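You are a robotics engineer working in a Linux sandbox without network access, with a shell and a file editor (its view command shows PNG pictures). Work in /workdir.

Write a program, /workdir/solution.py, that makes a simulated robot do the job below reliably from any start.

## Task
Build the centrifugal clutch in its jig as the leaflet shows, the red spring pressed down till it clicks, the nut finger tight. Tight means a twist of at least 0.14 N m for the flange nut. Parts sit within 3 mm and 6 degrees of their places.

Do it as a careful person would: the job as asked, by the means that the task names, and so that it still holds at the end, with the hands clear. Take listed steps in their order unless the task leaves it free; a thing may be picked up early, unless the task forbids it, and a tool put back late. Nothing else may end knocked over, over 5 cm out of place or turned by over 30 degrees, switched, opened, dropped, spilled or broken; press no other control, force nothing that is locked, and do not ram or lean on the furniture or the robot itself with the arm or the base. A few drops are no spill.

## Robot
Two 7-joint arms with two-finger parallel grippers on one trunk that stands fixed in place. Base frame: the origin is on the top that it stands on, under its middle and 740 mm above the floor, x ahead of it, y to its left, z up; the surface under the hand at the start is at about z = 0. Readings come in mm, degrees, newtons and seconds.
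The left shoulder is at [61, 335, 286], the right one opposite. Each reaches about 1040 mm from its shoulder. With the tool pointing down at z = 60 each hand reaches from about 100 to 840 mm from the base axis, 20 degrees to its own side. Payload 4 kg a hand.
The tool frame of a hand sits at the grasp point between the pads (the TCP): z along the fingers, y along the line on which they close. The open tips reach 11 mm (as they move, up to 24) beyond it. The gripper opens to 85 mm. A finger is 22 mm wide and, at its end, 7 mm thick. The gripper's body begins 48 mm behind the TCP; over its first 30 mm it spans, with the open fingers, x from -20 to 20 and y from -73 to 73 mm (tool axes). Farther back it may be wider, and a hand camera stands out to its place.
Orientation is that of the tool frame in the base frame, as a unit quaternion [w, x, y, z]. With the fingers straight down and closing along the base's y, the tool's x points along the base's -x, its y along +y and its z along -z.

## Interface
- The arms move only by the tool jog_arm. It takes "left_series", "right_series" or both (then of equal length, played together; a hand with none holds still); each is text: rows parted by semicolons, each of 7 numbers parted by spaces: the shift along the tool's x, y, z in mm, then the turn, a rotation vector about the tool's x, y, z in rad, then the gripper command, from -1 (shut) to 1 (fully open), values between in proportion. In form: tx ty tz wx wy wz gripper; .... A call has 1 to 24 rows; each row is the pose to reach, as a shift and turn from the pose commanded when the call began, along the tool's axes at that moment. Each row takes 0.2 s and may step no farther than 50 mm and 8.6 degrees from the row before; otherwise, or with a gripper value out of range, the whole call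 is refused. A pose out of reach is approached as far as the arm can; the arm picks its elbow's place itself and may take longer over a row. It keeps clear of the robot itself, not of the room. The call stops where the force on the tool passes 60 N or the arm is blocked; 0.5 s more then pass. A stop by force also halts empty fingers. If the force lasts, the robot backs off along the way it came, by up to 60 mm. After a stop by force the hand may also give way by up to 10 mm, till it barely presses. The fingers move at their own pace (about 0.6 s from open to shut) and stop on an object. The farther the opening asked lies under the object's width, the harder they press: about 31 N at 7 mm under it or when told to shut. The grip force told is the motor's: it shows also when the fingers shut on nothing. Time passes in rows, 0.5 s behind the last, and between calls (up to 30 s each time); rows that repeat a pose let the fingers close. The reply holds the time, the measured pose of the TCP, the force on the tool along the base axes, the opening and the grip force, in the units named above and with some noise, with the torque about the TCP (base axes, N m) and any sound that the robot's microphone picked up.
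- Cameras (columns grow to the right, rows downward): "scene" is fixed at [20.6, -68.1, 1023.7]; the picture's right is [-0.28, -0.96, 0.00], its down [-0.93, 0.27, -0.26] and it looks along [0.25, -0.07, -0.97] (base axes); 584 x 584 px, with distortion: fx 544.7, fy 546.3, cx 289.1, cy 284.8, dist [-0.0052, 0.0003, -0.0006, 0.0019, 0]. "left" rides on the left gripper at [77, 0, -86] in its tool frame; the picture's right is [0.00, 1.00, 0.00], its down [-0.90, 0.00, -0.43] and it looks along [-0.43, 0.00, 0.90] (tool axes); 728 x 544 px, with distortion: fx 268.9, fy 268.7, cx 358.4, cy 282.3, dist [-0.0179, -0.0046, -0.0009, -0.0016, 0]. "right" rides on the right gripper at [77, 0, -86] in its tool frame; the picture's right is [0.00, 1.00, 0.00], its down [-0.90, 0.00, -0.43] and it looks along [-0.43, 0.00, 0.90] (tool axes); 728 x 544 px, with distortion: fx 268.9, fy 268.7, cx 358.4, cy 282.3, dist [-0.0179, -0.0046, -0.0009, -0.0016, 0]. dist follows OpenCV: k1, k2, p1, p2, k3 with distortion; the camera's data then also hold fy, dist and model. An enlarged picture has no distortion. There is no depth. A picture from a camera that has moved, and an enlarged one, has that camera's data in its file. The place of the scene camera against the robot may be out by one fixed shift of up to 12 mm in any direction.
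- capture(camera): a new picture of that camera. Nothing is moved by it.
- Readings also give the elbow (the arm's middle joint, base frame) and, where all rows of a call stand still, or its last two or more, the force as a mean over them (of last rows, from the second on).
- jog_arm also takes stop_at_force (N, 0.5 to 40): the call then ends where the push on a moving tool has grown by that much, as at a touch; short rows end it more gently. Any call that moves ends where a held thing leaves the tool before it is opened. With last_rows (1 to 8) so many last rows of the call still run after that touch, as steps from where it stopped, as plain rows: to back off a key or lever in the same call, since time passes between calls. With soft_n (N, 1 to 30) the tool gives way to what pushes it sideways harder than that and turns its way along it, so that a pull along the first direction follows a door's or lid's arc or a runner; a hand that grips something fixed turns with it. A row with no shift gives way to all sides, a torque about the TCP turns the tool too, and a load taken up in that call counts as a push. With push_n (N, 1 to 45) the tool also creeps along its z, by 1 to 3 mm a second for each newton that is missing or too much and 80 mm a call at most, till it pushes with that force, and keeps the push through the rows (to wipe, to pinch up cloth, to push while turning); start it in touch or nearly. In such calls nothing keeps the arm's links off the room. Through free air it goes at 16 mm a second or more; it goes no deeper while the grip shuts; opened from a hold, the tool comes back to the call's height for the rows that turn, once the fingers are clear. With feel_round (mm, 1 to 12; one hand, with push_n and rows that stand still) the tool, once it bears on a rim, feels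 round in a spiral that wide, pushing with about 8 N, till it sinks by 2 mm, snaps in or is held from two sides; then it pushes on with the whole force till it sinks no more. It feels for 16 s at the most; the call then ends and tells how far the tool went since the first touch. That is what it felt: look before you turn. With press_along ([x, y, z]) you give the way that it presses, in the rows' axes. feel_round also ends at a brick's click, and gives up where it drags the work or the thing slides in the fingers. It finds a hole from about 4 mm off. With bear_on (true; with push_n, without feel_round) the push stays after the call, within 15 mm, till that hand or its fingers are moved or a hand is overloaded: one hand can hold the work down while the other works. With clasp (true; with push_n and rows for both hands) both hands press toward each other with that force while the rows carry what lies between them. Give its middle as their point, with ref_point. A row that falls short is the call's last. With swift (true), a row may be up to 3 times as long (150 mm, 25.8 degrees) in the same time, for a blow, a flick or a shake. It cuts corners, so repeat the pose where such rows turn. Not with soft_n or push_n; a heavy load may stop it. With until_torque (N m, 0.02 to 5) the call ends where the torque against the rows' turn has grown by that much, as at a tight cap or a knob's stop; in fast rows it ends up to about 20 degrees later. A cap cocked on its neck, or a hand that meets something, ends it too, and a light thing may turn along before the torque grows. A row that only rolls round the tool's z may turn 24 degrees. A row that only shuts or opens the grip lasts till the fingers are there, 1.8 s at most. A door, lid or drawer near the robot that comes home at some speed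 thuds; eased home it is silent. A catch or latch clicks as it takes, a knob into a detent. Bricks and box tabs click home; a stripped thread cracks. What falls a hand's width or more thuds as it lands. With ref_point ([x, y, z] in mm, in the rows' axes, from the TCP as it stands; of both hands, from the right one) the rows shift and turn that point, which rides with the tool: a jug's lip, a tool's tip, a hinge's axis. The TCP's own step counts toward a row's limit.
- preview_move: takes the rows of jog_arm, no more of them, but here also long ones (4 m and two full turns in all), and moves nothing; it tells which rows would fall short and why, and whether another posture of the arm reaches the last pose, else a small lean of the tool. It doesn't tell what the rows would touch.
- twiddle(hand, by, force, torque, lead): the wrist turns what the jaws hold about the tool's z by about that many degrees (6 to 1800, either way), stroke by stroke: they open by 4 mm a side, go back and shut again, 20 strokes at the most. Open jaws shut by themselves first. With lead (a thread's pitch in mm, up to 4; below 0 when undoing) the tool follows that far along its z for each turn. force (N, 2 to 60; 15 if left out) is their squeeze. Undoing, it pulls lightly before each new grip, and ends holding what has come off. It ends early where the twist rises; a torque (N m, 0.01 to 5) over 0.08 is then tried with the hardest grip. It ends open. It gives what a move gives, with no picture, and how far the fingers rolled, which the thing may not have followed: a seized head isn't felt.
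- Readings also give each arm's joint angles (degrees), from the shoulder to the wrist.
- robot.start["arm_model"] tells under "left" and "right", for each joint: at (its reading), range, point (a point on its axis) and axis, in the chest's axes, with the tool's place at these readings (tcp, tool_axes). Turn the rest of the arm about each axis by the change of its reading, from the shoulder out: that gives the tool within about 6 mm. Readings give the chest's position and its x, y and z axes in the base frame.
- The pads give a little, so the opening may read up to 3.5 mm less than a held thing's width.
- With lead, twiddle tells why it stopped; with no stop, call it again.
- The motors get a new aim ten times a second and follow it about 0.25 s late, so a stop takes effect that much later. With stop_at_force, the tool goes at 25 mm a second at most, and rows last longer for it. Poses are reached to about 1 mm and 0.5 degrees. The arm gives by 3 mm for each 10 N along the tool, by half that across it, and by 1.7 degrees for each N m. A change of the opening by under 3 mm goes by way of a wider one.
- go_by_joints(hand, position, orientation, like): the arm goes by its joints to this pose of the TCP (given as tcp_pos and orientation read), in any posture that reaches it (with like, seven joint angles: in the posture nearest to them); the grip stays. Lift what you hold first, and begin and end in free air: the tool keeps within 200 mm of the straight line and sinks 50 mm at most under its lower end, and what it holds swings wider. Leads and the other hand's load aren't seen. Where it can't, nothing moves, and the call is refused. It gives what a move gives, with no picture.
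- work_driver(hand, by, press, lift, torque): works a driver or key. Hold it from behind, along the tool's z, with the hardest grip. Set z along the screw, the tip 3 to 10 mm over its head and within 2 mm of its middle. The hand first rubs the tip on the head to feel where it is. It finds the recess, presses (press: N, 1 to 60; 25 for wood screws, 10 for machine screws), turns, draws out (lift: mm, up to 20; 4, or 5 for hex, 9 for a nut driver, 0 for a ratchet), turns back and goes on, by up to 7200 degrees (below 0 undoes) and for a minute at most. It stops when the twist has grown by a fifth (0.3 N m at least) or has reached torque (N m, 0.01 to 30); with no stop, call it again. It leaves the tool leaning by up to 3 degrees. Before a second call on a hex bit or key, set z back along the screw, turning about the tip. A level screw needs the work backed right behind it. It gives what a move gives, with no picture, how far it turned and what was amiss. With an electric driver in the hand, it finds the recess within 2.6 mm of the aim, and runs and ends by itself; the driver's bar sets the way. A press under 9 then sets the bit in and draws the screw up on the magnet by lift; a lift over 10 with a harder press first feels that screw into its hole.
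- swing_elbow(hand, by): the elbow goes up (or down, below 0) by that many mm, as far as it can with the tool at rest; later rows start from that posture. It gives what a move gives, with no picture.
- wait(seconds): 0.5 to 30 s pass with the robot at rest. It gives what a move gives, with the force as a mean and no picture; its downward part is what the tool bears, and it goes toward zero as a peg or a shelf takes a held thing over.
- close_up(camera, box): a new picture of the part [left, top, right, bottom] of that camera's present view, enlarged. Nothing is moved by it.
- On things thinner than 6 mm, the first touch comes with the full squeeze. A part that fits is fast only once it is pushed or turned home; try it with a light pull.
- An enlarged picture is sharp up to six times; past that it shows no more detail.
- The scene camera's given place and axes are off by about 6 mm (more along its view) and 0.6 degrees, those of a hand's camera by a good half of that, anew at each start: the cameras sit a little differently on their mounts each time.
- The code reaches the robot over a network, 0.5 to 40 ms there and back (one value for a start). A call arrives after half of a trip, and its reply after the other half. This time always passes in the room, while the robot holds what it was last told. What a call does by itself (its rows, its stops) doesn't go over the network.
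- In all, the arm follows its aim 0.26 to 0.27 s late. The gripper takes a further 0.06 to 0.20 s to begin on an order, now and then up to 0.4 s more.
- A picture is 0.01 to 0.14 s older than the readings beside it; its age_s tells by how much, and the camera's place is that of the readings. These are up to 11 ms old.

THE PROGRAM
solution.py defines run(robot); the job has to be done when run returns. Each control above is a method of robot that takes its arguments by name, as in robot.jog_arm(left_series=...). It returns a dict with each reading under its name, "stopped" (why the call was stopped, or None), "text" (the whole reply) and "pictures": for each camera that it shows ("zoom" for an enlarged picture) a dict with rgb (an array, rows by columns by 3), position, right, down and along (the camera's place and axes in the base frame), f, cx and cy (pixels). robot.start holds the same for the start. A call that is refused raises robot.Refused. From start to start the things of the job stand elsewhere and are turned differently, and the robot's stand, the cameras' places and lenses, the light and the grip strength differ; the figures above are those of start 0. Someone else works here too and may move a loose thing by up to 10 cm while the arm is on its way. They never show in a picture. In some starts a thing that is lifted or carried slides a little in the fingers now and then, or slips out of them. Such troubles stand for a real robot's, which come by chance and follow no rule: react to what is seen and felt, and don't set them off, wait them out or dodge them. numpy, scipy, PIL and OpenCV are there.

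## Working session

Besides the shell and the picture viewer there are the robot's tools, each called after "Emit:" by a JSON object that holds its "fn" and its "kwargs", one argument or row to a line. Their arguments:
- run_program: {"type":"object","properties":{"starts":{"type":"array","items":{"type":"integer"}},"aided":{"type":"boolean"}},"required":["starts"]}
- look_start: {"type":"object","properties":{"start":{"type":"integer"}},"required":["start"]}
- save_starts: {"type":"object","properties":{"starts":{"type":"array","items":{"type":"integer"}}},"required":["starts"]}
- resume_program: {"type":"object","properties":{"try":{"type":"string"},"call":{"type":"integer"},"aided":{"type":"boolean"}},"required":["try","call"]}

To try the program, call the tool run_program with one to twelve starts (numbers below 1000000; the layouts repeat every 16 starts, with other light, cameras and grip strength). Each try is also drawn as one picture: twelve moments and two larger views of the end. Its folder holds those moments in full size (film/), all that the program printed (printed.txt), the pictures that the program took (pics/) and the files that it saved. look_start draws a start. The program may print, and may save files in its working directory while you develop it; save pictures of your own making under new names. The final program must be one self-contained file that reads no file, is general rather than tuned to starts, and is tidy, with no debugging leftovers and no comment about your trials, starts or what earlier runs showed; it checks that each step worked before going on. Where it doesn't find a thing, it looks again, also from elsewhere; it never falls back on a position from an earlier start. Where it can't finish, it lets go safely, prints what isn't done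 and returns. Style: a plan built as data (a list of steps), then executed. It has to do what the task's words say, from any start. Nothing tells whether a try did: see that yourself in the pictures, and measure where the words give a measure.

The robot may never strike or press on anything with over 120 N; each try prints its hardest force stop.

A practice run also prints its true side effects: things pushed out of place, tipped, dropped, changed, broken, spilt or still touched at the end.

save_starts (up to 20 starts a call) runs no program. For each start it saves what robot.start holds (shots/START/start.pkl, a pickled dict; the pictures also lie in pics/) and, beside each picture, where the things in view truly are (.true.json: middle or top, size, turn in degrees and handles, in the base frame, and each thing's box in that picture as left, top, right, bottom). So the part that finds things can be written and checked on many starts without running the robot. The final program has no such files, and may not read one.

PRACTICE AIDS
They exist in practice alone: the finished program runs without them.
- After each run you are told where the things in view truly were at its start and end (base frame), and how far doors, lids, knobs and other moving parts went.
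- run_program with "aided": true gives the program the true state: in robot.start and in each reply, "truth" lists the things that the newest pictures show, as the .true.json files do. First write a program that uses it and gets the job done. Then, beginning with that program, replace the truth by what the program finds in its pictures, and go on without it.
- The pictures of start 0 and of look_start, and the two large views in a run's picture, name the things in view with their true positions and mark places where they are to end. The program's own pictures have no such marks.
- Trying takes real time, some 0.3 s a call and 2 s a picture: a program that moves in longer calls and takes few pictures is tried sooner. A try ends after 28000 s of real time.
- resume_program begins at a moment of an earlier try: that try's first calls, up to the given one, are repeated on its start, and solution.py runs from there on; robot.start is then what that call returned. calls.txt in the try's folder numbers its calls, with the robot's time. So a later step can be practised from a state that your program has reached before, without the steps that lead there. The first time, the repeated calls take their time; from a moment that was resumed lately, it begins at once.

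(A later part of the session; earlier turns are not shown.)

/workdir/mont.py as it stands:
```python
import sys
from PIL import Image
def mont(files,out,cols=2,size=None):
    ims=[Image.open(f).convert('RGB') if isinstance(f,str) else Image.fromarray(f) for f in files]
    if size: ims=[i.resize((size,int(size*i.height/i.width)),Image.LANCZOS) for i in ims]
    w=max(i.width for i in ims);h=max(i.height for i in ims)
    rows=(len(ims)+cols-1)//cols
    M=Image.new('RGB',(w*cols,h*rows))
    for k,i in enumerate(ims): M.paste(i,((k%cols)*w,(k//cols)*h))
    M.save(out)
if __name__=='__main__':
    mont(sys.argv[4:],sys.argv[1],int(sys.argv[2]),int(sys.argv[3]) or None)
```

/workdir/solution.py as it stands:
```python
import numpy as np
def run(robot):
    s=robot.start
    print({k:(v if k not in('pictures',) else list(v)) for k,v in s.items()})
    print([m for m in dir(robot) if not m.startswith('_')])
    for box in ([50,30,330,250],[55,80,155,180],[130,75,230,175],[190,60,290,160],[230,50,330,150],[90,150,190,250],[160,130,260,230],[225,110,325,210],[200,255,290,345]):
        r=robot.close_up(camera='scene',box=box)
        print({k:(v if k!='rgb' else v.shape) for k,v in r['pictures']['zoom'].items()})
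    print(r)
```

```bash
cd /workdir; mkdir -p dev; cat > dev/base0.py <<'E'
import numpy as np, pickle, time
from scipy.spatial.transform import Rotation as Rot
def Rz(a): return Rot.from_euler('z',a,degrees=True).as_matrix()
def Ry(a): return Rot.from_euler('y',a,degrees=True).as_matrix()
def Rx(a): return Rot.from_euler('x',a,degrees=True).as_matrix()
DOWN=np.diag([-1.,1,-1])
class Arm:
    def __init__(s,robot,name,st):
        s.r=robot;s.n=name;s.st=st;s.g=1.0
    @property
    def p(s): return np.array(s.st['last'][s.n+'_tcp_pos'])
    @property
    def R(s):
        q=s.st['last'][s.n+'_orientation'];return Rot.from_quat([q[1],q[2],q[3],q[0]]).as_matrix()
    def rows(s,p,R,g,step=45,ang=8):
        d=s.R.T@(np.array(p)-s.p);w=Rot.from_matrix(s.R.T@R).as_rotvec()
        n=int(max(1,np.ceil(np.linalg.norm(d)/step),np.ceil(np.degrees(np.linalg.norm(w))/ang)))
        return [np.r_[d*k/n,w*k/n,g] for k in range(1,n+1)]
    def jog(s,rows,**kw):
        t=';'.join(' '.join('%.4f'%v for v in r) for r in rows)
        r=s.r.jog_arm(**{s.n+'_series':t},**kw);s.st['last']=r;return r
    def move(s,p,R=None,g=None,step=45,**kw):
        R=s.R if R is None else R
        if g is not None: s.g=g
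        for _ in range(4):
            rows=s.rows(p,R,s.g,step)
            r=s.jog(rows[:24],**kw)
            if len(rows)<=24 or r['stopped']:break
        return r
    def look(s,P,half):
        c=s.r.capture(camera=s.n)['pictures'][s.n]
        d=np.array(P)-c['position'];z=d@c['along']
        u=c['cx']+c['f']*(d@c['right'])/z;v=c['cy']+c['f']*(d@c['down'])/z
        h=c['f']*half/z
        box=[int(max(0,u-h)),int(max(0,v-h)),int(min(728,u+h)),int(min(544,v+h))]
        return s.r.close_up(camera=s.n,box=box)['pictures']['zoom']
def setup(robot):
    st={'last':robot.start}
    return Arm(robot,'left',st),Arm(robot,'right',st)
E
cat dev/base0.py > solution.py; cat >> solution.py <<'E'
def run(robot):
    L,R=setup(robot)
    T={}
    for t in robot.start['truth']: T.setdefault(t['name'].split()[-1],[]).append(np.array(t['centre']))
    t0=time.time()
    def view(A,P,yaw,tilt,dist,half):
        Rt=Rz(yaw)@Ry(tilt)@DOWN
        along=Rt@np.array([-.43,0,.9])
        c=P-along*dist
        p=c-Rt@np.array([77,0,-86])
        r=A.move(p,Rt)
        print(np.round(p,1),A.p,r['stopped'],list(r['pictures']),time.time()-t0,r['text'][:900] if not T.get('pr') else '')
        T['pr']=1
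        z=A.look(P,half); print(z['rgb'].shape,z['f'])
    view(L,T['spring'][0],0,25,170,35)
    view(L,T['spring'][0],0,-20,170,35)
    view(L,T['cover'][0],0,25,170,45)
    view(L,T['cover'][0],0,-20,170,45)
    view(L,T['shoe'][2],0,25,170,35)
    view(L,T['shoe'][2],0,-20,170,35)
    L.move([300,250,250],DOWN)
    view(R,T['plate'][0],0,25,200,55)
    view(R,T['plate'][0],0,-25,230,60)
    view(R,T['bush'][0],0,-10,180,20)
    view(R,T['nut'][0],0,0,180,20)
    view(R,T['washer'][0],0,-20,180,25)
    view(R,T['drum'][0],0,0,200,55)
E
```

```text
(no output)
```

Emit:
{"fn": "run_program", "kwargs": {
  "starts": [0],
  "aided": true
}}

```text
start 0: the program ran to its end; ended at 24 s after 37 calls; force stops 0; side effects: none; picture: runs/003_start0/film.png
truly, at the start (base frame, mm): clutch shoe middle [104.0, 10.0, 8.0], turned 152.0 degrees; clutch shoe middle [136.0, -154.0, 22.0], turned -45.0 degrees; clutch shoe middle [332.0, 61.0, 22.0], turned -126.0 degrees; three-cornered shoe cover middle [227.0, 170.0, 24.0], turned -90.0 degrees; drum spacer middle [450.0, 10.0, 4.0], turned -53.0 degrees; bronze bush middle [238.0, -159.0, 23.0], turned -20.0 degrees; sprocket drum middle [190.0, -385.0, 32.0], turned -136.0 degrees; drum washer middle [210.0, -280.0, 24.0], turned -90.0 degrees; red garter spring middle [325.0, 170.0, 26.0], turned -90.0 degrees; flange nut middle [168.0, -235.0, 20.0], turned 97.0 degrees; clutch leaflet middle [560.0, -50.0, 133.0], turned -90.0 degrees; clutch back plate middle [270.0, -50.0, 63.0], turned -90.0 degrees; clutch board middle [280.0, -50.0, 14.0], turned -90.0 degrees
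truly, at the end (base frame, mm): clutch shoe middle [104.0, 10.0, 8.0], turned 152.0 degrees; clutch shoe middle [136.0, -154.0, 22.0], turned -45.0 degrees; clutch shoe middle [332.0, 61.0, 22.0], turned -126.0 degrees; three-cornered shoe cover middle [227.0, 170.0, 24.0], turned -90.0 degrees; drum spacer middle [450.0, 10.0, 4.0], turned -53.0 degrees; bronze bush middle [238.0, -159.0, 23.0], turned -20.0 degrees; sprocket drum middle [190.0, -385.0, 32.0], turned -136.0 degrees; drum washer middle [210.0, -280.0, 24.0], turned -90.0 degrees; red garter spring middle [325.0, 170.0, 26.0], turned -90.0 degrees; flange nut middle [168.0, -235.0, 20.0], turned 97.0 degrees; clutch back plate middle [270.0, -50.0, 63.0], turned -90.0 degrees; clutch board middle [280.0, -50.0, 14.0], turned -90.0 degrees; clutch leaflet middle [560.0, -50.0, 133.0], turned -90.0 degrees
[356.9 170.   85.1] [355.7 168.5  85.8] None [] 1.929574966430664 time_s: 1.8
left_tcp_pos: [355.7, 168.5, 85.8]
left_orientation: [-0.218, 0.001, 0.976, 0.0]
left_contact_force: [-0.8, -0.4, 0.5]
left_wrist_torque: [0.0, -0.02, -0.01]
left_grip_width: 85.1
left_gripper_force: 0.1
left_joint angles: [6.0, 41.3, -22.2, 102.6, 4.3, 61.4, 151.3]
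left_elbow: [333.6, 305.3, 604.0]
right_tcp_pos: [380.6, -258.0, 344.2]
right_orientation: [0.001, 0.0, 1.0, 0.0]
right_contact_force: [-0.5, -0.5, -1.0]
right_wrist_torque: [0.0, 0.01, 0.01]
right_grip_width: 85.4
right_gripper_force: 0.0
right_joint angles: [122.2, -30.3, 75.5, 98.7, 29.2, 89.6, 130.9]
right_elbow: [178.1, -503.3, 652.6]
left joints allow a turn about the tool's z of: [90.0, -360.0]
chest position: [-0.0, -0.1, 286.1]
chest axes: [[1.0, 0.0, 0.0], [0.0, 1.0, 0.0], [0.0, 0.0, 1.0]]
(543, 728, 3) 1310.6
[305.7 170.   90.3] [308.8 170.6  90.2] None [] 9.51519775390625 
(543, 728, 3) 1287.2
[258.9 170.   83.1] [257.5 170.4  82.9] None [] 14.643752336502075 
(543, 728, 3) 1009.0
[207.7 170.   88.3] [223.7 169.8  85.4] None [] 19.68584108352661 
(543, 728, 3) 981.4
[363.9  61.   81.1] [361.9  59.   78.1] None [] 24.549553632736206 
(543, 728, 3) 1288.4
[312.7  61.   86.3] [314.6  62.   87.8] None [] 29.80328917503357 
(543, 728, 3) 1299.9
[301.6 -50.  152. ] [301.3 -51.  153.4] None [] 37.48951840400696 
(543, 728, 3) 988.1
[199.  -50.  163.4] [268.6 -51.3 155.2] None [] 42.59234833717346 
(543, 728, 3) 901.5
[ 224.4 -159.    97.8] [ 230.5 -150.   101.7] None [] 47.69884419441223 
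(543, 728, 3) 2470.4
[ 167.6 -235.    96. ] [ 229.6 -151.4  102.1] None [] 51.64071202278137 
(543, 728, 3) 1942.9
[ 183.6 -280.    95.3] [ 229.1 -152.1  102.1] None [] 55.71062707901001 
(543, 728, 3) 1768.5
[ 181. -385.  126.] [ 229.1 -154.9  103.3] None [] 59.907432556152344 
(543, 728, 3) 703.4
```

```bash
cd /workdir; ls runs/003_start0/pics | head -8; cut -c1-250 runs/003_start0/calls.txt | sed -n '20,37p'; python3 mont.py /tmp/a.png 3 600 $(ls runs/003_start0/pics/*zoom.png | head -9)
```

```text
000_left.json
000_left.png
000_right.json
000_right.png
000_scene.json
000_scene.png
002_left.json
002_left.png
20 18.0 s jog_arm
21 18.0 s capture
22 18.1 s close_up
23 19.6 s jog_arm
24 19.6 s capture
25 19.6 s close_up
26 21.8 s jog_arm
27 21.8 s capture
28 21.8 s close_up
29 22.6 s jog_arm
30 22.6 s capture
31 22.6 s close_up
32 23.4 s jog_arm
33 23.4 s capture
34 23.5 s close_up
35 24.3 s jog_arm
36 24.3 s capture
37 24.4 s close_up
```

View /tmp/a.png

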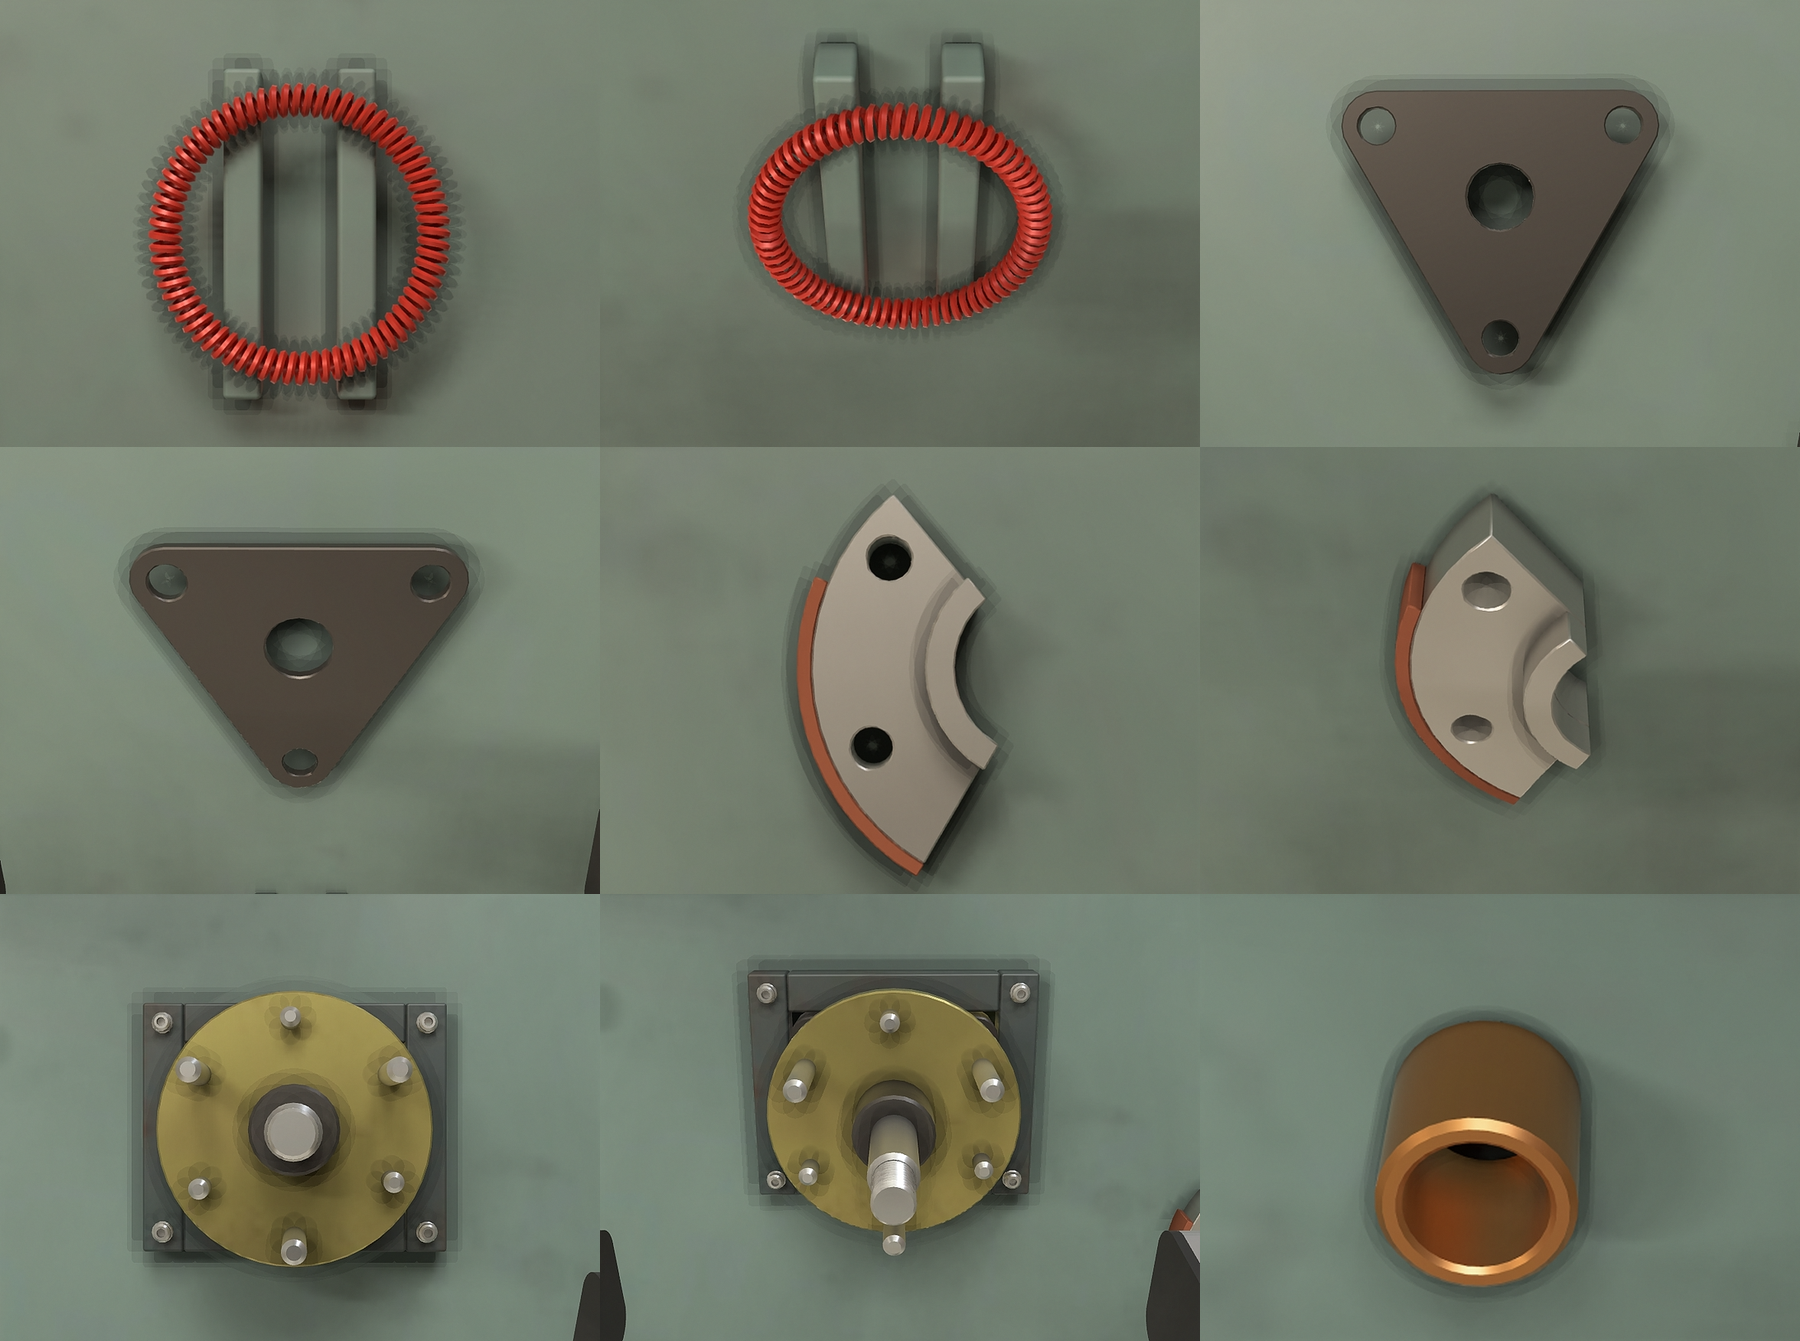

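View /workdir/runs/003_start0/film.png

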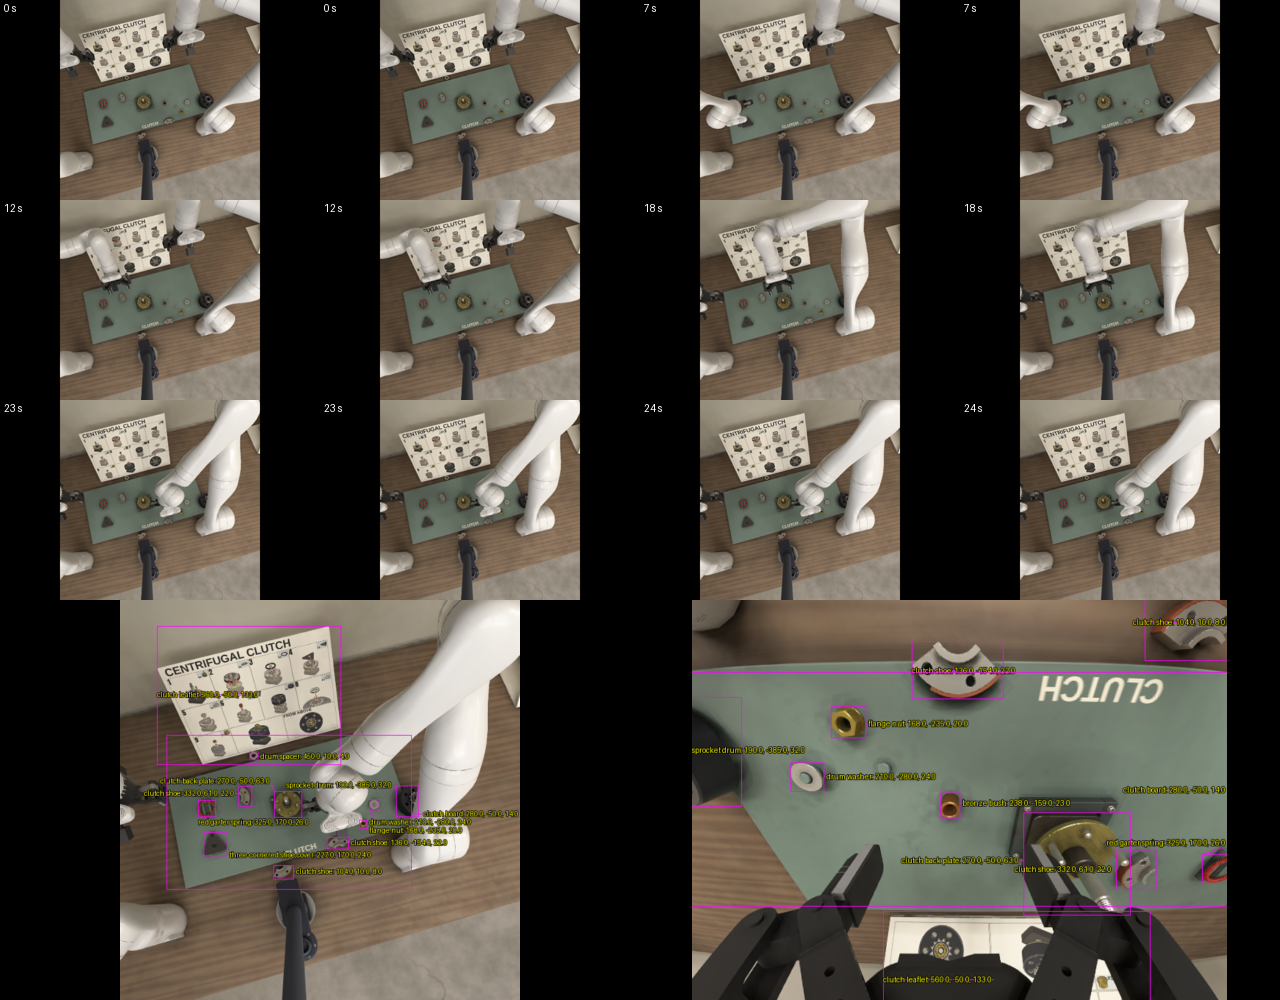

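```bash
cd /workdir; cat > /tmp/k.py <<'E'
import pickle,numpy as np
from scipy.spatial.transform import Rotation as Rot
np.set_printoptions(precision=3,suppress=True,linewidth=200)
for s in (0,3,12):
    st=pickle.load(open(f'shots/{s}/start.pkl','rb'))
    print(s,{k:np.round(v,2) for k,v in st['pictures']['scene'].items() if k in('position','along')}, st['pictures']['left'].keys())
    for h in('left','right'):
        m=st['arm_model'][h]
        P=np.array(m['point']);A=np.array(m['axis']);q=np.radians(m['at'])
        R=np.eye(3);t=np.zeros(3);P0=[];A0=[]
        for i in range(7):
            P0.append(R@P[i]+t);A0.append(R@A[i])
            Ri=Rot.from_rotvec(-q[i]*A[i]/np.linalg.norm(A[i])).as_matrix()
            t=t+R@(P[i]-Ri@P[i]);R=R@Ri
        print(h,m['at'])
        if s==0 or h=='right':
            print(np.c_[P0,A0]);print(R@m['tcp']+t,(R@np.array(m['tool_axes']).T).round(2).tolist())
E
python3 /tmp/k.py
```

```text
0 {'position': array([  20.6,  -68.1, 1023.7]), 'along': array([ 0.25, -0.07, -0.97])} dict_keys(['position', 'right', 'down', 'along', 'f', 'cx', 'cy', 'fy', 'dist', 'model', 'age_s', 'rgb'])
left [5.77, 15.56, -23.98, 90.07, 6.46, 75.72, 149.43]
[[  60.     330.    -128.3      0.       0.      -1.   ]
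 [  59.965  335.323   -0.       0.       1.       0.   ]
 [  59.964  341.734  210.411    0.      -0.       1.   ]
 [  59.962  335.382  420.831    0.       1.       0.   ]
 [  60.014  329.009  629.315    0.      -0.       1.   ]
 [  60.024  328.796  735.257    0.       1.       0.   ]
 [  60.127  328.651  902.657    0.       0.       1.   ]]
[  60.197  328.638 1044.757] [[-1.0, -0.0, 0.0], [0.0, -1.0, 0.0], [0.0, 0.0, 1.0]]
right [122.21, -30.28, 75.5, 98.68, 29.24, 89.63, 130.93]
[[  60.    -330.    -128.3      0.       0.       1.   ]
 [  60.055 -335.353    0.       0.       1.       0.   ]
 [  60.004 -341.76   210.435   -0.      -0.      -1.   ]
 [  59.984 -335.358  420.812    0.       1.      -0.   ]
 [  59.963 -328.954  629.249   -0.      -0.      -1.   ]
 [  59.985 -328.743  735.243    0.       1.      -0.   ]
 [  60.079 -328.602  902.743   -0.      -0.      -1.   ]]
[  60.069 -328.64  1044.743] [[-1.0, -0.0, 0.0], [0.0, -1.0, 0.0], [0.0, 0.0, 1.0]]
3 {'position': array([ 475.4, -202.9, 1009.7]), 'along': array([-0.05,  0.12, -0.99])} dict_keys(['position', 'right', 'down', 'along', 'f', 'cx', 'cy', 'fy', 'dist', 'model', 'age_s', 'rgb'])
left [-7.45, 11.34, -32.78, 92.29, 6.24, 78.14, 153.91]
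right [-8.31, 19.33, -44.77, 89.62, 13.85, 76.73, 141.95]
[[  60.    -330.    -128.3      0.       0.       1.   ]
 [  59.974 -335.36    -0.       0.       1.       0.   ]
 [  59.966 -341.755  210.461    0.       0.      -1.   ]
 [  59.984 -335.421  420.847    0.       1.       0.   ]
 [  60.002 -329.025  629.292   -0.       0.      -1.   ]
 [  60.071 -328.801  735.241    0.       1.       0.   ]
 [  60.088 -328.646  902.641   -0.      -0.      -1.   ]]
[  60.11  -328.573 1044.741] [[-1.0, -0.0, 0.0], [0.0, -1.0, 0.0], [0.0, 0.0, 1.0]]
12 {'position': array([  30.7, -178.6, 1011.7]), 'along': array([ 0.21,  0.01, -0.98])} dict_keys(['position', 'right', 'down', 'along', 'f', 'cx', 'cy', 'fy', 'dist', 'model', 'age_s', 'rgb'])
left [36.35, 32.66, -11.72, 49.44, 6.36, 98.4, 134.67]
right [0.82, 10.48, 36.25, 84.4, -6.18, 87.13, -144.71]
[[  60.    -330.    -128.3      0.       0.       1.   ]
 [  60.023 -335.401    0.       0.       1.       0.   ]
 [  59.965 -341.744  210.399   -0.      -0.      -1.   ]
 [  59.991 -335.401  420.795    0.       1.      -0.   ]
 [  59.972 -328.943  629.226    0.       0.      -1.   ]
 [  59.972 -328.762  735.204    0.       1.      -0.   ]
 [  59.958 -328.6    902.704    0.       0.      -1.   ]]
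[  59.951 -328.633 1044.704] [[-1.0, -0.0, -0.0], [0.0, -1.0, -0.0], [-0.0, -0.0, 1.0]]
```

```bash
cd /workdir; cat dev/base0.py > solution.py; cat >> solution.py <<'E'
import os
def run(robot):
    L,R=setup(robot)
    print(os.getcwd(),os.path.exists('/workdir/dev'),os.cpu_count())
    def pv(A,p,Rt):
        rows=A.rows(p,Rt,1)
        t=';'.join(' '.join('%.4f'%v for v in r) for r in rows[-1:])
        r=robot.preview_move(**{A.n+'_series':t})
        print(A.n,p,{k:v for k,v in r.items() if k!='text'},r['text'])
    pv(R,[190,-385,60],DOWN)
    pv(R,[104,10,30],DOWN)
    pv(L,[104,10,30],DOWN)
    pv(L,[104,10,30],Rz(180)@DOWN)
    pv(L,[104,10,30],Rz(90)@DOWN)
    pv(L,[104,10,30],Rz(-90)@DOWN)
    pv(L,[270,-50,130],DOWN)
    r=L.move([330,20,250],Ry(35)@DOWN);print(r['text'])
    robot.capture(camera='left')
    robot.close_up(camera='left',box=[200,0,520,240])
    r=L.move([250,200,150],Rz(40)@Ry(55)@DOWN);print(r['text'])
    for k in range(3): print(robot.wait(seconds=0.5)['left_tcp_pos'])
    robot.capture(camera='left')
    robot.capture(camera='right')
    r=R.move([420,-150,200],Rz(-110)@Ry(70)@DOWN);print(r['text'])
    robot.capture(camera='right')
E
```

```text
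(no output)
```

Emit:
{"fn": "run_program", "kwargs": {
  "starts": [0]
}}

```text
start 0: the program ran to its end; ended at 10 s after 18 calls; force stops 0; side effects: none; picture: runs/004_start0/film.png
truly, at the start (base frame, mm): clutch shoe middle [104.0, 10.0, 8.0], turned 152.0 degrees; clutch shoe middle [136.0, -154.0, 22.0], turned -45.0 degrees; clutch shoe middle [332.0, 61.0, 22.0], turned -126.0 degrees; three-cornered shoe cover middle [227.0, 170.0, 24.0], turned -90.0 degrees; drum spacer middle [450.0, 10.0, 4.0], turned -53.0 degrees; bronze bush middle [238.0, -159.0, 23.0], turned -20.0 degrees; sprocket drum middle [190.0, -385.0, 32.0], turned -136.0 degrees; drum washer middle [210.0, -280.0, 24.0], turned -90.0 degrees; red garter spring middle [325.0, 170.0, 26.0], turned -90.0 degrees; flange nut middle [168.0, -235.0, 20.0], turned 97.0 degrees; clutch leaflet middle [560.0, -50.0, 133.0], turned -90.0 degrees; clutch back plate middle [270.0, -50.0, 63.0], turned -90.0 degrees; clutch board middle [280.0, -50.0, 14.0], turned -90.0 degrees
truly, at the end (base frame, mm): clutch shoe middle [104.0, 10.0, 8.0], turned 152.0 degrees; clutch shoe middle [136.0, -154.0, 22.0], turned -45.0 degrees; clutch shoe middle [332.0, 61.0, 22.0], turned -126.0 degrees; three-cornered shoe cover middle [227.0, 170.0, 24.0], turned -90.0 degrees; drum spacer middle [450.0, 10.0, 4.0], turned -53.0 degrees; bronze bush middle [238.0, -159.0, 23.0], turned -20.0 degrees; sprocket drum middle [190.0, -385.0, 32.0], turned -136.0 degrees; drum washer middle [210.0, -280.0, 24.0], turned -90.0 degrees; red garter spring middle [325.0, 170.0, 26.0], turned -90.0 degrees; flange nut middle [168.0, -235.0, 20.0], turned 97.0 degrees; clutch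 leaflet middle [560.0, -50.0, 133.0], turned -90.0 degrees; clutch back plate middle [270.0, -50.0, 63.0], turned -90.0 degrees; clutch board middle [280.0, -50.0, 14.0], turned -90.0 degrees
ach': '', 'pictures': {}} every row is in reach
time_s: 1.8
left_tcp_pos: [328.5, 19.3, 250.6]
left_orientation: [-0.3, 0.0, 0.954, 0.003]
left_contact_force: [-0.6, -0.6, -0.1]
left_wrist_torque: [0.02, 0.02, -0.02]
left_grip_width: 85.1
left_gripper_force: 0.1
left_joint angles: [19.6, 40.3, -28.7, 74.2, -6.2, 94.6, 134.5]
left_elbow: [314.6, 243.3, 610.0]
right_tcp_pos: [380.6, -258.1, 344.3]
right_orientation: [0.001, 0.0, 1.0, 0.0]
right_contact_force: [-0.5, -0.5, -1.0]
right_wrist_torque: [0.0, 0.01, 0.01]
right_grip_width: 85.4
right_gripper_force: 0.0
right_joint angles: [122.2, -30.3, 75.5, 98.7, 29.2, 89.6, 130.9]
right_elbow: [178.1, -503.3, 652.6]
left joints allow a turn about the tool's z of: [90.0, -350.0]
chest position: [-0.0, -0.1, 286.1]
chest axes: [[1.0, 0.0, 0.0], [0.0, 1.0, 0.0], [0.0, 0.0, 1.0]]
time_s: 3.6
left_tcp_pos: [251.8, 201.1, 147.6]
left_orientation: [-0.437, -0.306, 0.83, -0.163]
left_contact_force: [-0.1, 0.2, -0.4]
left_wrist_torque: [-0.03, 0.01, 0.02]
left_grip_width: 85.1
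left_gripper_force: 0.1
left_joint angles: [-20.1, 41.5, -20.3, 117.5, -21.5, 69.5, 155.0]
left_elbow: [317.9, 432.2, 602.8]
right_tcp_pos: [380.6, -258.2, 344.2]
right_orientation: [0.001, 0.0, 1.0, 0.001]
right_contact_force: [-0.6, 0.6, -0.8]
right_wrist_torque: [0.02, 0.01, 0.02]
right_grip_width: 85.4
right_gripper_force: 0.0
right_joint angles: [122.1, -30.3, 75.5, 98.7, 29.2, 89.6, 130.9]
right_elbow: [179.9, -497.8, 655.7]
left joints allow a turn about the tool's z of: [140.0, -360.0]
chest position: [-0.0, -0.1, 286.1]
chest axes: [[1.0, 0.0001, 0.0], [-0.0001, 1.0, 0.0], [0.0, 0.0, 1.0]]
[252.2, 200.8, 147.7]
[252.2, 200.8, 147.7]
[252.2, 200.8, 147.7]
time_s: 10.4
left_tcp_pos: [252.2, 200.8, 147.7]
left_orientation: [-0.435, -0.304, 0.832, -0.161]
left_contact_force: [0.5, 0.6, 0.3]
left_wrist_torque: [0.01, -0.04, 0.0]
left_grip_width: 85.1
left_gripper_force: 0.1
left_joint angles: [-19.8, 41.3, -20.4, 117.4, -21.3, 69.5, 154.7]
left_elbow: [317.8, 428.8, 603.2]
right_tcp_pos: [419.7, -150.7, 200.0]
right_orientation: [-0.329, 0.673, 0.469, 0.468]
right_contact_force: [-0.8, 0.0, -1.1]
right_wrist_torque: [0.03, 0.0, -0.02]
right_grip_width: 85.4
right_gripper_force: 0.1
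right_joint angles: [110.7, -73.8, 102.4, 140.4, -5.9, 0.8, 94.6]
right_elbow: [214.4, -705.5, 411.8]
right joints allow a turn about the tool's z of: [350.0, -260.0]
chest position: [-0.0, -0.1, 286.1]
chest axes: [[1.0, 0.0, 0.0], [0.0, 1.0, 0.0], [0.0, 0.0, 1.0]]
```

```bash
cd /workdir; head -9 runs/004_start0/printed.txt | cut -c1-900; ls runs/004_start0/pics/*.png; python3 mont.py /tmp/a.png 2 700 $(ls runs/004_start0/pics/*.png | tail -5 | grep -v 016_)
```

```text
/workdir/runs/004_start0 True 2
right [190, -385, 60] {'stopped': None, 'right hand would fall short': 'row 1 (row 1: joint 4 at its end (1 is at the shoulder); short by 109.0 mm and 0.0 degrees; no clear posture reaches the last pose from here; it does with the tool turned by [-21.0, 21.0, 0.0] degrees about the base axes)', 'pictures': {}} right hand would fall short: row 1 (row 1: joint 4 at its end (1 is at the shoulder); short by 109.0 mm and 0.0 degrees; no clear posture reaches the last pose from here; it does with the tool turned by [-21.0, 21.0, 0.0] degrees about the base axes)
right [104, 10, 30] {'stopped': None, 'right hand would fall short': "row 1 (row 1: the arm would meet the robot's body; short by 5.0 mm and 0.0 degrees; no clear posture reaches the last pose from here; it does with the tool turned by [-15.0, 0.0, 0.0] degrees about the base axes)", 'pictures': {}} right hand would fall short: row 1 (row 1: the arm would meet the robot's body; short by 5.0 mm and 0.0 degrees; no clear posture reaches the last pose from here; it does with the tool turned by [-15.0, 0.0, 0.0] degrees about the base axes)
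left [104, 10, 30] {'stopped': None, 'left hand would fall short': "row 1 (row 1: the arm would meet the robot's body; short by 4.0 mm and 0.0 degrees; no clear posture reaches the last pose from here; it does with the tool turned by [-15.0, 0.0, 0.0] degrees about the base axes)", 'pictures': {}} left hand would fall short: row 1 (row 1: the arm would meet the robot's body; short by 4.0 mm and 0.0 degrees; no clear posture reaches the last pose from here; it does with the tool turned by [-15.0, 0.0, 0.0] degrees about the base axes)
left [104, 10, 30] {'stopped': None, 'every row is in reach': '', 'pictures': {}} every row is in reach
left [104, 10, 30] {'stopped': None, 'left hand would fall short': "row 1 (row 1: the arm would meet the robot's body; short by 8.0 mm and 2.0 degrees; no clear posture reaches the last pose from here; it does with the tool turned by [0.0, 30.0, 0.0] degrees about the base axes)", 'pictures': {}} left hand would fall short: row 1 (row 1: the arm would meet the robot's body; short by 8.0 mm and 2.0 degrees; no clear posture reaches the last pose from here; it does with the tool turned by [0.0, 30.0, 0.0] degrees about the base axes)
left [104, 10, 30] {'stopped': None, 'left hand would fall short': "row 1 (row 1: the arm would meet the robot's body; short by 8.0 mm and 2.0 degrees; no clear posture reaches the last pose from here; it does with the tool turned by [0.0, 30.0, 0.0] degrees about the base axes)", 'pictures': {}} left hand would fall short: row 1 (row 1: the arm would meet the robot's body; short by 8.0 mm and 2.0 degrees; no clear posture reaches the last pose from here; it does with the tool turned by [0.0, 30.0, 0.0] degrees about the base axes)
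left [270, -50, 130] {'stopped': None, 'every row is in reach': '', 'pictures': {}} every row is in reach
time_s: 1.8
runs/004_start0/pics/000_left.png
runs/004_start0/pics/000_right.png
runs/004_start0/pics/000_scene.png
runs/004_start0/pics/009_left.png
runs/004_start0/pics/010_zoom.png
runs/004_start0/pics/016_left.png
runs/004_start0/pics/017_right.png
runs/004_start0/pics/019_right.png
```

View /tmp/a.png

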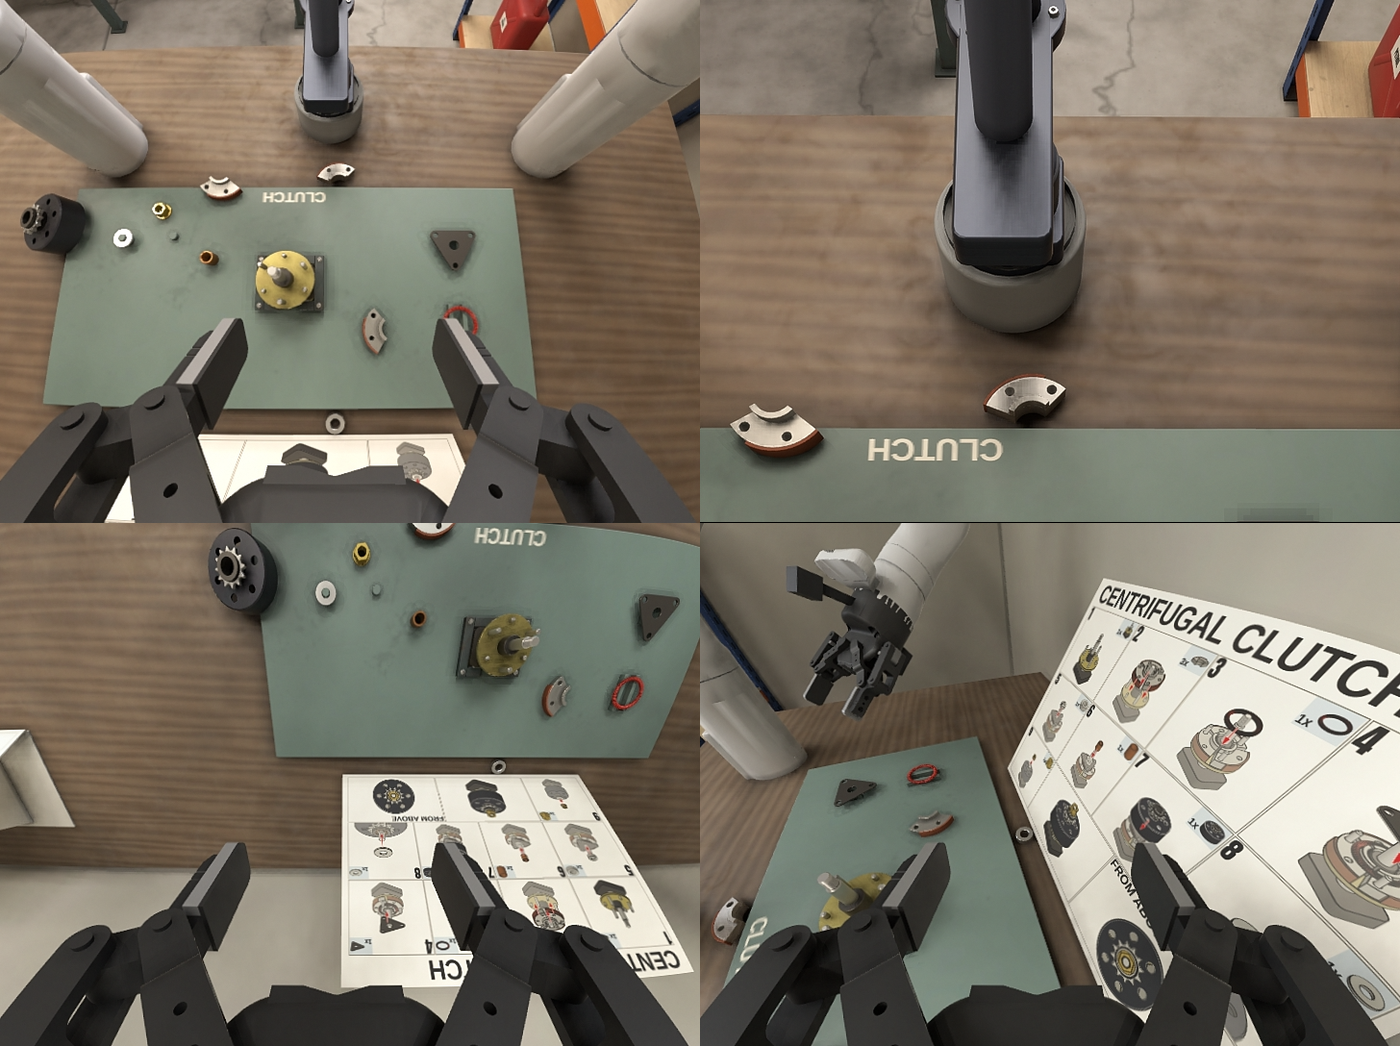

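```bash
cd /workdir; cat > /tmp/k.py <<'E'
import pickle,numpy as np
from scipy.spatial.transform import Rotation as Rot
np.set_printoptions(precision=3,suppress=True,linewidth=200)
for s in range(8):
    st=pickle.load(open(f'shots/{s}/start.pkl','rb'))
    for h in('left','right'):
        c=st['pictures'][h];m=st['arm_model'][h];R=np.array(m['tool_axes']).T
        C=np.c_[c['right'],c['down'],c['along']]
        g=c['rgb'].astype(int).sum(2)
        print(s,h,R.T@(c['position']-st[h+'_tcp_pos']),(R.T@C)[:,0],(R.T@C)[:,2],c['f'],c['fy'],c['cx'],c['cy'],c['dist'][:2],c['rgb'].shape)
    c=st['pictures']['scene'];print('   scene',c['position'],c['f'],c['rgb'].shape)
E
python3 /tmp/k.py; cat runs/004_start0/pics/010_zoom.json
```

```text
0 left [ 77.275   1.892 -84.923] [-0.001  1.     0.   ] [-0.431 -0.     0.902] 268.9 268.7 358.4 282.3 [-0.018 -0.005] (544, 728, 3)
0 right [ 76.522   0.219 -86.569] [-0.001  1.     0.   ] [-0.431 -0.     0.902] 268.9 268.7 358.4 282.3 [-0.018 -0.005] (544, 728, 3)
   scene [  20.6  -68.1 1023.7] 544.7 (584, 584, 3)
1 left [ 76.2     1.216 -85.1  ] [-0.     1.     0.001] [-0.429 -0.001  0.903] 268.9 268.7 358.4 282.3 [-0.018 -0.005] (544, 728, 3)
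1 right [ 76.983   0.024 -86.715] [-0.     1.     0.001] [-0.43  -0.001  0.903] 268.9 268.7 358.4 282.3 [-0.018 -0.005] (544, 728, 3)
   scene [-216.9 -169.3 1308. ] 788.5 (584, 584, 3)
2 left [ 76.208  -1.249 -84.984] [ 0.001  1.    -0.   ] [-0.43   0.     0.903] 268.9 268.7 358.4 282.3 [-0.018 -0.005] (544, 728, 3)
2 right [ 76.383  -0.244 -86.715] [ 0.001  1.    -0.   ] [-0.43   0.     0.903] 268.9 268.7 358.4 282.3 [-0.018 -0.005] (544, 728, 3)
   scene [  30.1   40.7 1031.7] 580.7 (584, 584, 3)
3 left [ 75.724  -1.151 -84.768] [0.001 1.    0.001] [-0.43  -0.     0.903] 268.9 268.7 358.4 282.3 [-0.018 -0.005] (544, 728, 3)
3 right [ 76.748   0.005 -86.846] [0.001 1.    0.001] [-0.431 -0.     0.902] 268.9 268.7 358.4 282.3 [-0.018 -0.005] (544, 728, 3)
   scene [ 475.4 -202.9 1009.7] 561.8 (584, 584, 3)
4 left [ 76.992  -1.492 -85.108] [ 0.     1.    -0.002] [-0.431  0.002  0.903] 268.9 268.7 358.4 282.3 [-0.018 -0.005] (544, 728, 3)
4 right [ 76.774   0.026 -86.723] [ 0.     1.    -0.002] [-0.431  0.002  0.903] 268.9 268.7 358.4 282.3 [-0.018 -0.005] (544, 728, 3)
   scene [ 557.2 -219.8  991.2] 578.3 (584, 584, 3)
5 left [ 75.491   1.13  -84.908] [ 0.  1. -0.] [-0.43   0.     0.903] 268.9 268.7 358.4 282.3 [-0.018 -0.005] (544, 728, 3)
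5 right [ 76.531   0.219 -86.661] [-0.     1.    -0.001] [-0.43   0.001  0.903] 268.9 268.7 358.4 282.3 [-0.018 -0.005] (544, 728, 3)
   scene [ -89.2 -200.  1016.1] 677.5 (584, 584, 3)
6 left [ 77.5     0.992 -85.2  ] [-0.001  1.    -0.001] [-0.432  0.     0.902] 268.9 268.7 358.4 282.3 [-0.018 -0.005] (544, 728, 3)
6 right [ 76.922  -0.036 -86.669] [-0.001  1.    -0.001] [-0.431  0.001  0.902] 268.9 268.7 358.4 282.3 [-0.018 -0.005] (544, 728, 3)
   scene [-106.8 -105.6 1327.1] 788.5 (584, 584, 3)
7 left [ 77.683  -0.708 -85.216] [0.001 1.    0.001] [-0.431 -0.     0.902] 268.9 268.7 358.4 282.3 [-0.018 -0.005] (544, 728, 3)
7 right [ 76.691  -0.383 -86.608] [0.001 1.    0.001] [-0.431 -0.     0.902] 268.9 268.7 358.4 282.3 [-0.018 -0.005] (544, 728, 3)
   scene [ 48.3 190.  961. ] 578.0 (584, 584, 3)
{"position": [314.9, 20.0, 363.6], "right": [0.0032, 1.0, 0.0069], "down": [0.9864, -0.002, -0.1646], "along": [-0.1646, 0.0074, -0.9863], "f": 580.0, "cx": 357.8, "cy": 634.0, "age_s": 0.043}
```

```bash
cd /workdir; cat > dev/ex.py <<'E'
import numpy as np, pickle, time
from scipy.spatial.transform import Rotation as Rot
np.set_printoptions(precision=2,suppress=True,linewidth=200)
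def Rz(a): return Rot.from_euler('z',a,degrees=True).as_matrix()
def Ry(a): return Rot.from_euler('y',a,degrees=True).as_matrix()
def Rx(a): return Rot.from_euler('x',a,degrees=True).as_matrix()
DOWN=np.diag([-1.,1,-1])
class Arm:
    def __init__(s,robot,name,st):
        s.r=robot;s.n=name;s.st=st;s.g=1.0;s.cp=s.p;s.cR=s.R
        c=robot.start['pictures'][name]
        s.mR=s.R.T@np.c_[c['right'],c['down'],c['along']];s.mp=s.R.T@(c['position']-s.p);s.K=c
    @property
    def p(s): return np.array(s.st['last'][s.n+'_tcp_pos'])
    @property
    def R(s):
        q=s.st['last'][s.n+'_orientation'];return Rot.from_quat([q[1],q[2],q[3],q[0]]).as_matrix()
    def rows(s,p,R,g,step=45,ang=8):
        d=s.cR.T@(np.array(p)-s.cp);w=Rot.from_matrix(s.cR.T@R).as_rotvec()
        n=int(max(1,np.ceil(np.linalg.norm(d)/step),np.ceil(np.degrees(np.linalg.norm(w))/ang)))
        return [np.r_[d*k/n,w*k/n,g] for k in range(1,n+1)]
    def jog(s,rows,**kw):
        t=';'.join(' '.join('%.5f'%v for v in r) for r in rows)
        r=s.r.jog_arm(**{s.n+'_series':t},**kw);s.st['last']=r
        s.cp=s.cp+s.cR@rows[-1][:3];s.cR=s.cR@Rot.from_rotvec(rows[-1][3:6]).as_matrix()
        if r['stopped'] or np.linalg.norm(s.cp-s.p)>6: s.cp=s.p;s.cR=s.R
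        return r
    def move(s,p,R=None,g=None,step=45,hold=2,**kw):
        R=s.cR if R is None else R
        if g is not None: s.g=g
        for _ in range(4):
            rows=s.rows(p,R,s.g,step);rows+=[rows[-1]]*hold
            r=s.jog(rows[:24],**kw)
            if len(rows)<=24 or r['stopped']:break
        return r
    def look(s,P,half):
        d=(s.R@s.mR).T@(np.array(P)-s.p-s.R@s.mp);c=s.K
        u=c['cx']+c['f']*d[0]/d[2];v=c['cy']+c['f']*d[1]/d[2]
        h=c['f']*half/d[2]
        box=[int(max(0,u-h)),int(max(0,v-h)),int(min(728,u+h)),int(min(544,v+h))]
        r=s.r.close_up(camera=s.n,box=box);z=r['pictures']['zoom']
        s.st['last']=r if s.n+'_tcp_pos' in r else s.st['last']
        z['tp']=s.p;z['tR']=s.R;z['hand']=s.n
        return z
    def view(A,P,yaw,tilt,dist,half):
        Rt=Rz(yaw)@Ry(tilt)@DOWN
        c=P-Rt@np.array([-.43,0,.9])*dist
        p=c-Rt@np.array([77,0,-86])
        r=A.move(p,Rt)
        z=A.look(P,half)
        print(A.n,yaw,tilt,p,A.p-p,np.degrees(Rot.from_matrix(A.R@Rt.T).as_rotvec()),r['stopped'],r[A.n+'_joint angles'],r[A.n+'_elbow'])
        return z
def setup(robot):
    st={'last':robot.start}
    T={}
    for t in robot.start.get('truth',[]): T.setdefault(t['name'].split()[-1],[]).append(np.array(t['centre']))
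    return Arm(robot,'left',st),Arm(robot,'right',st),T
E
cat > solution.py <<'E'
import sys; sys.path.insert(0,'/workdir/dev')
from ex import *
def run(robot):
    L,R,T=setup(robot)
    D={}
    J=T['plate'][0]
    R.move([400,-450,300])
    D['jig']=[L.view(J,y,t,d,60) for y,t,d in[(0,25,210),(0,0,220),(60,20,210),(120,25,210),(180,0,220),(150,-25,220),(90,-35,220),(45,-35,220)]]
    L.move([350,50,200],DOWN)
    S=min(T['shoe'],key=lambda p:np.linalg.norm(p[:2]-[420,100]))
    D['shoe']=[L.view(S,y,t,d,36) for y,t,d in[(0,25,170),(0,-10,170),(90,-10,170),(180,-10,170),(120,-30,170)]]
    L.move([350,100,150],Rz(60)@DOWN)
    D['spring']=[L.view(T['spring'][0],y,t,d,36) for y,t,d in[(0,25,170),(0,-10,170),(90,-30,170)]]
    D['cover']=[L.view(T['cover'][0],y,t,d,45) for y,t,d in[(90,-30,170),(90,25,170),(0,0,170)]]
    L.move([300,300,250],DOWN)
    R.move([400,-300,250])
    D['drum']=[R.view(T['drum'][0],y,t,d,58) for y,t,d in[(0,25,220),(0,-10,220),(-90,-30,200),(-170,-35,200)]]
    R.move([400,-300,200],Rz(-60)@DOWN)
    for n,h in(('nut',20),('bush',20),('spacer',20),('washer',22)):
        D[n]=[R.view(T[n][0],y,t,d,h) for y,t,d in[(0,25,165),(-45,0,165),(-170,-30,165)]]
        R.move(R.p+[0,0,100],Rz(-80)@DOWN)
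    pickle.dump(D,open('D.pkl','wb'))
E
```

```text
(no output)
```

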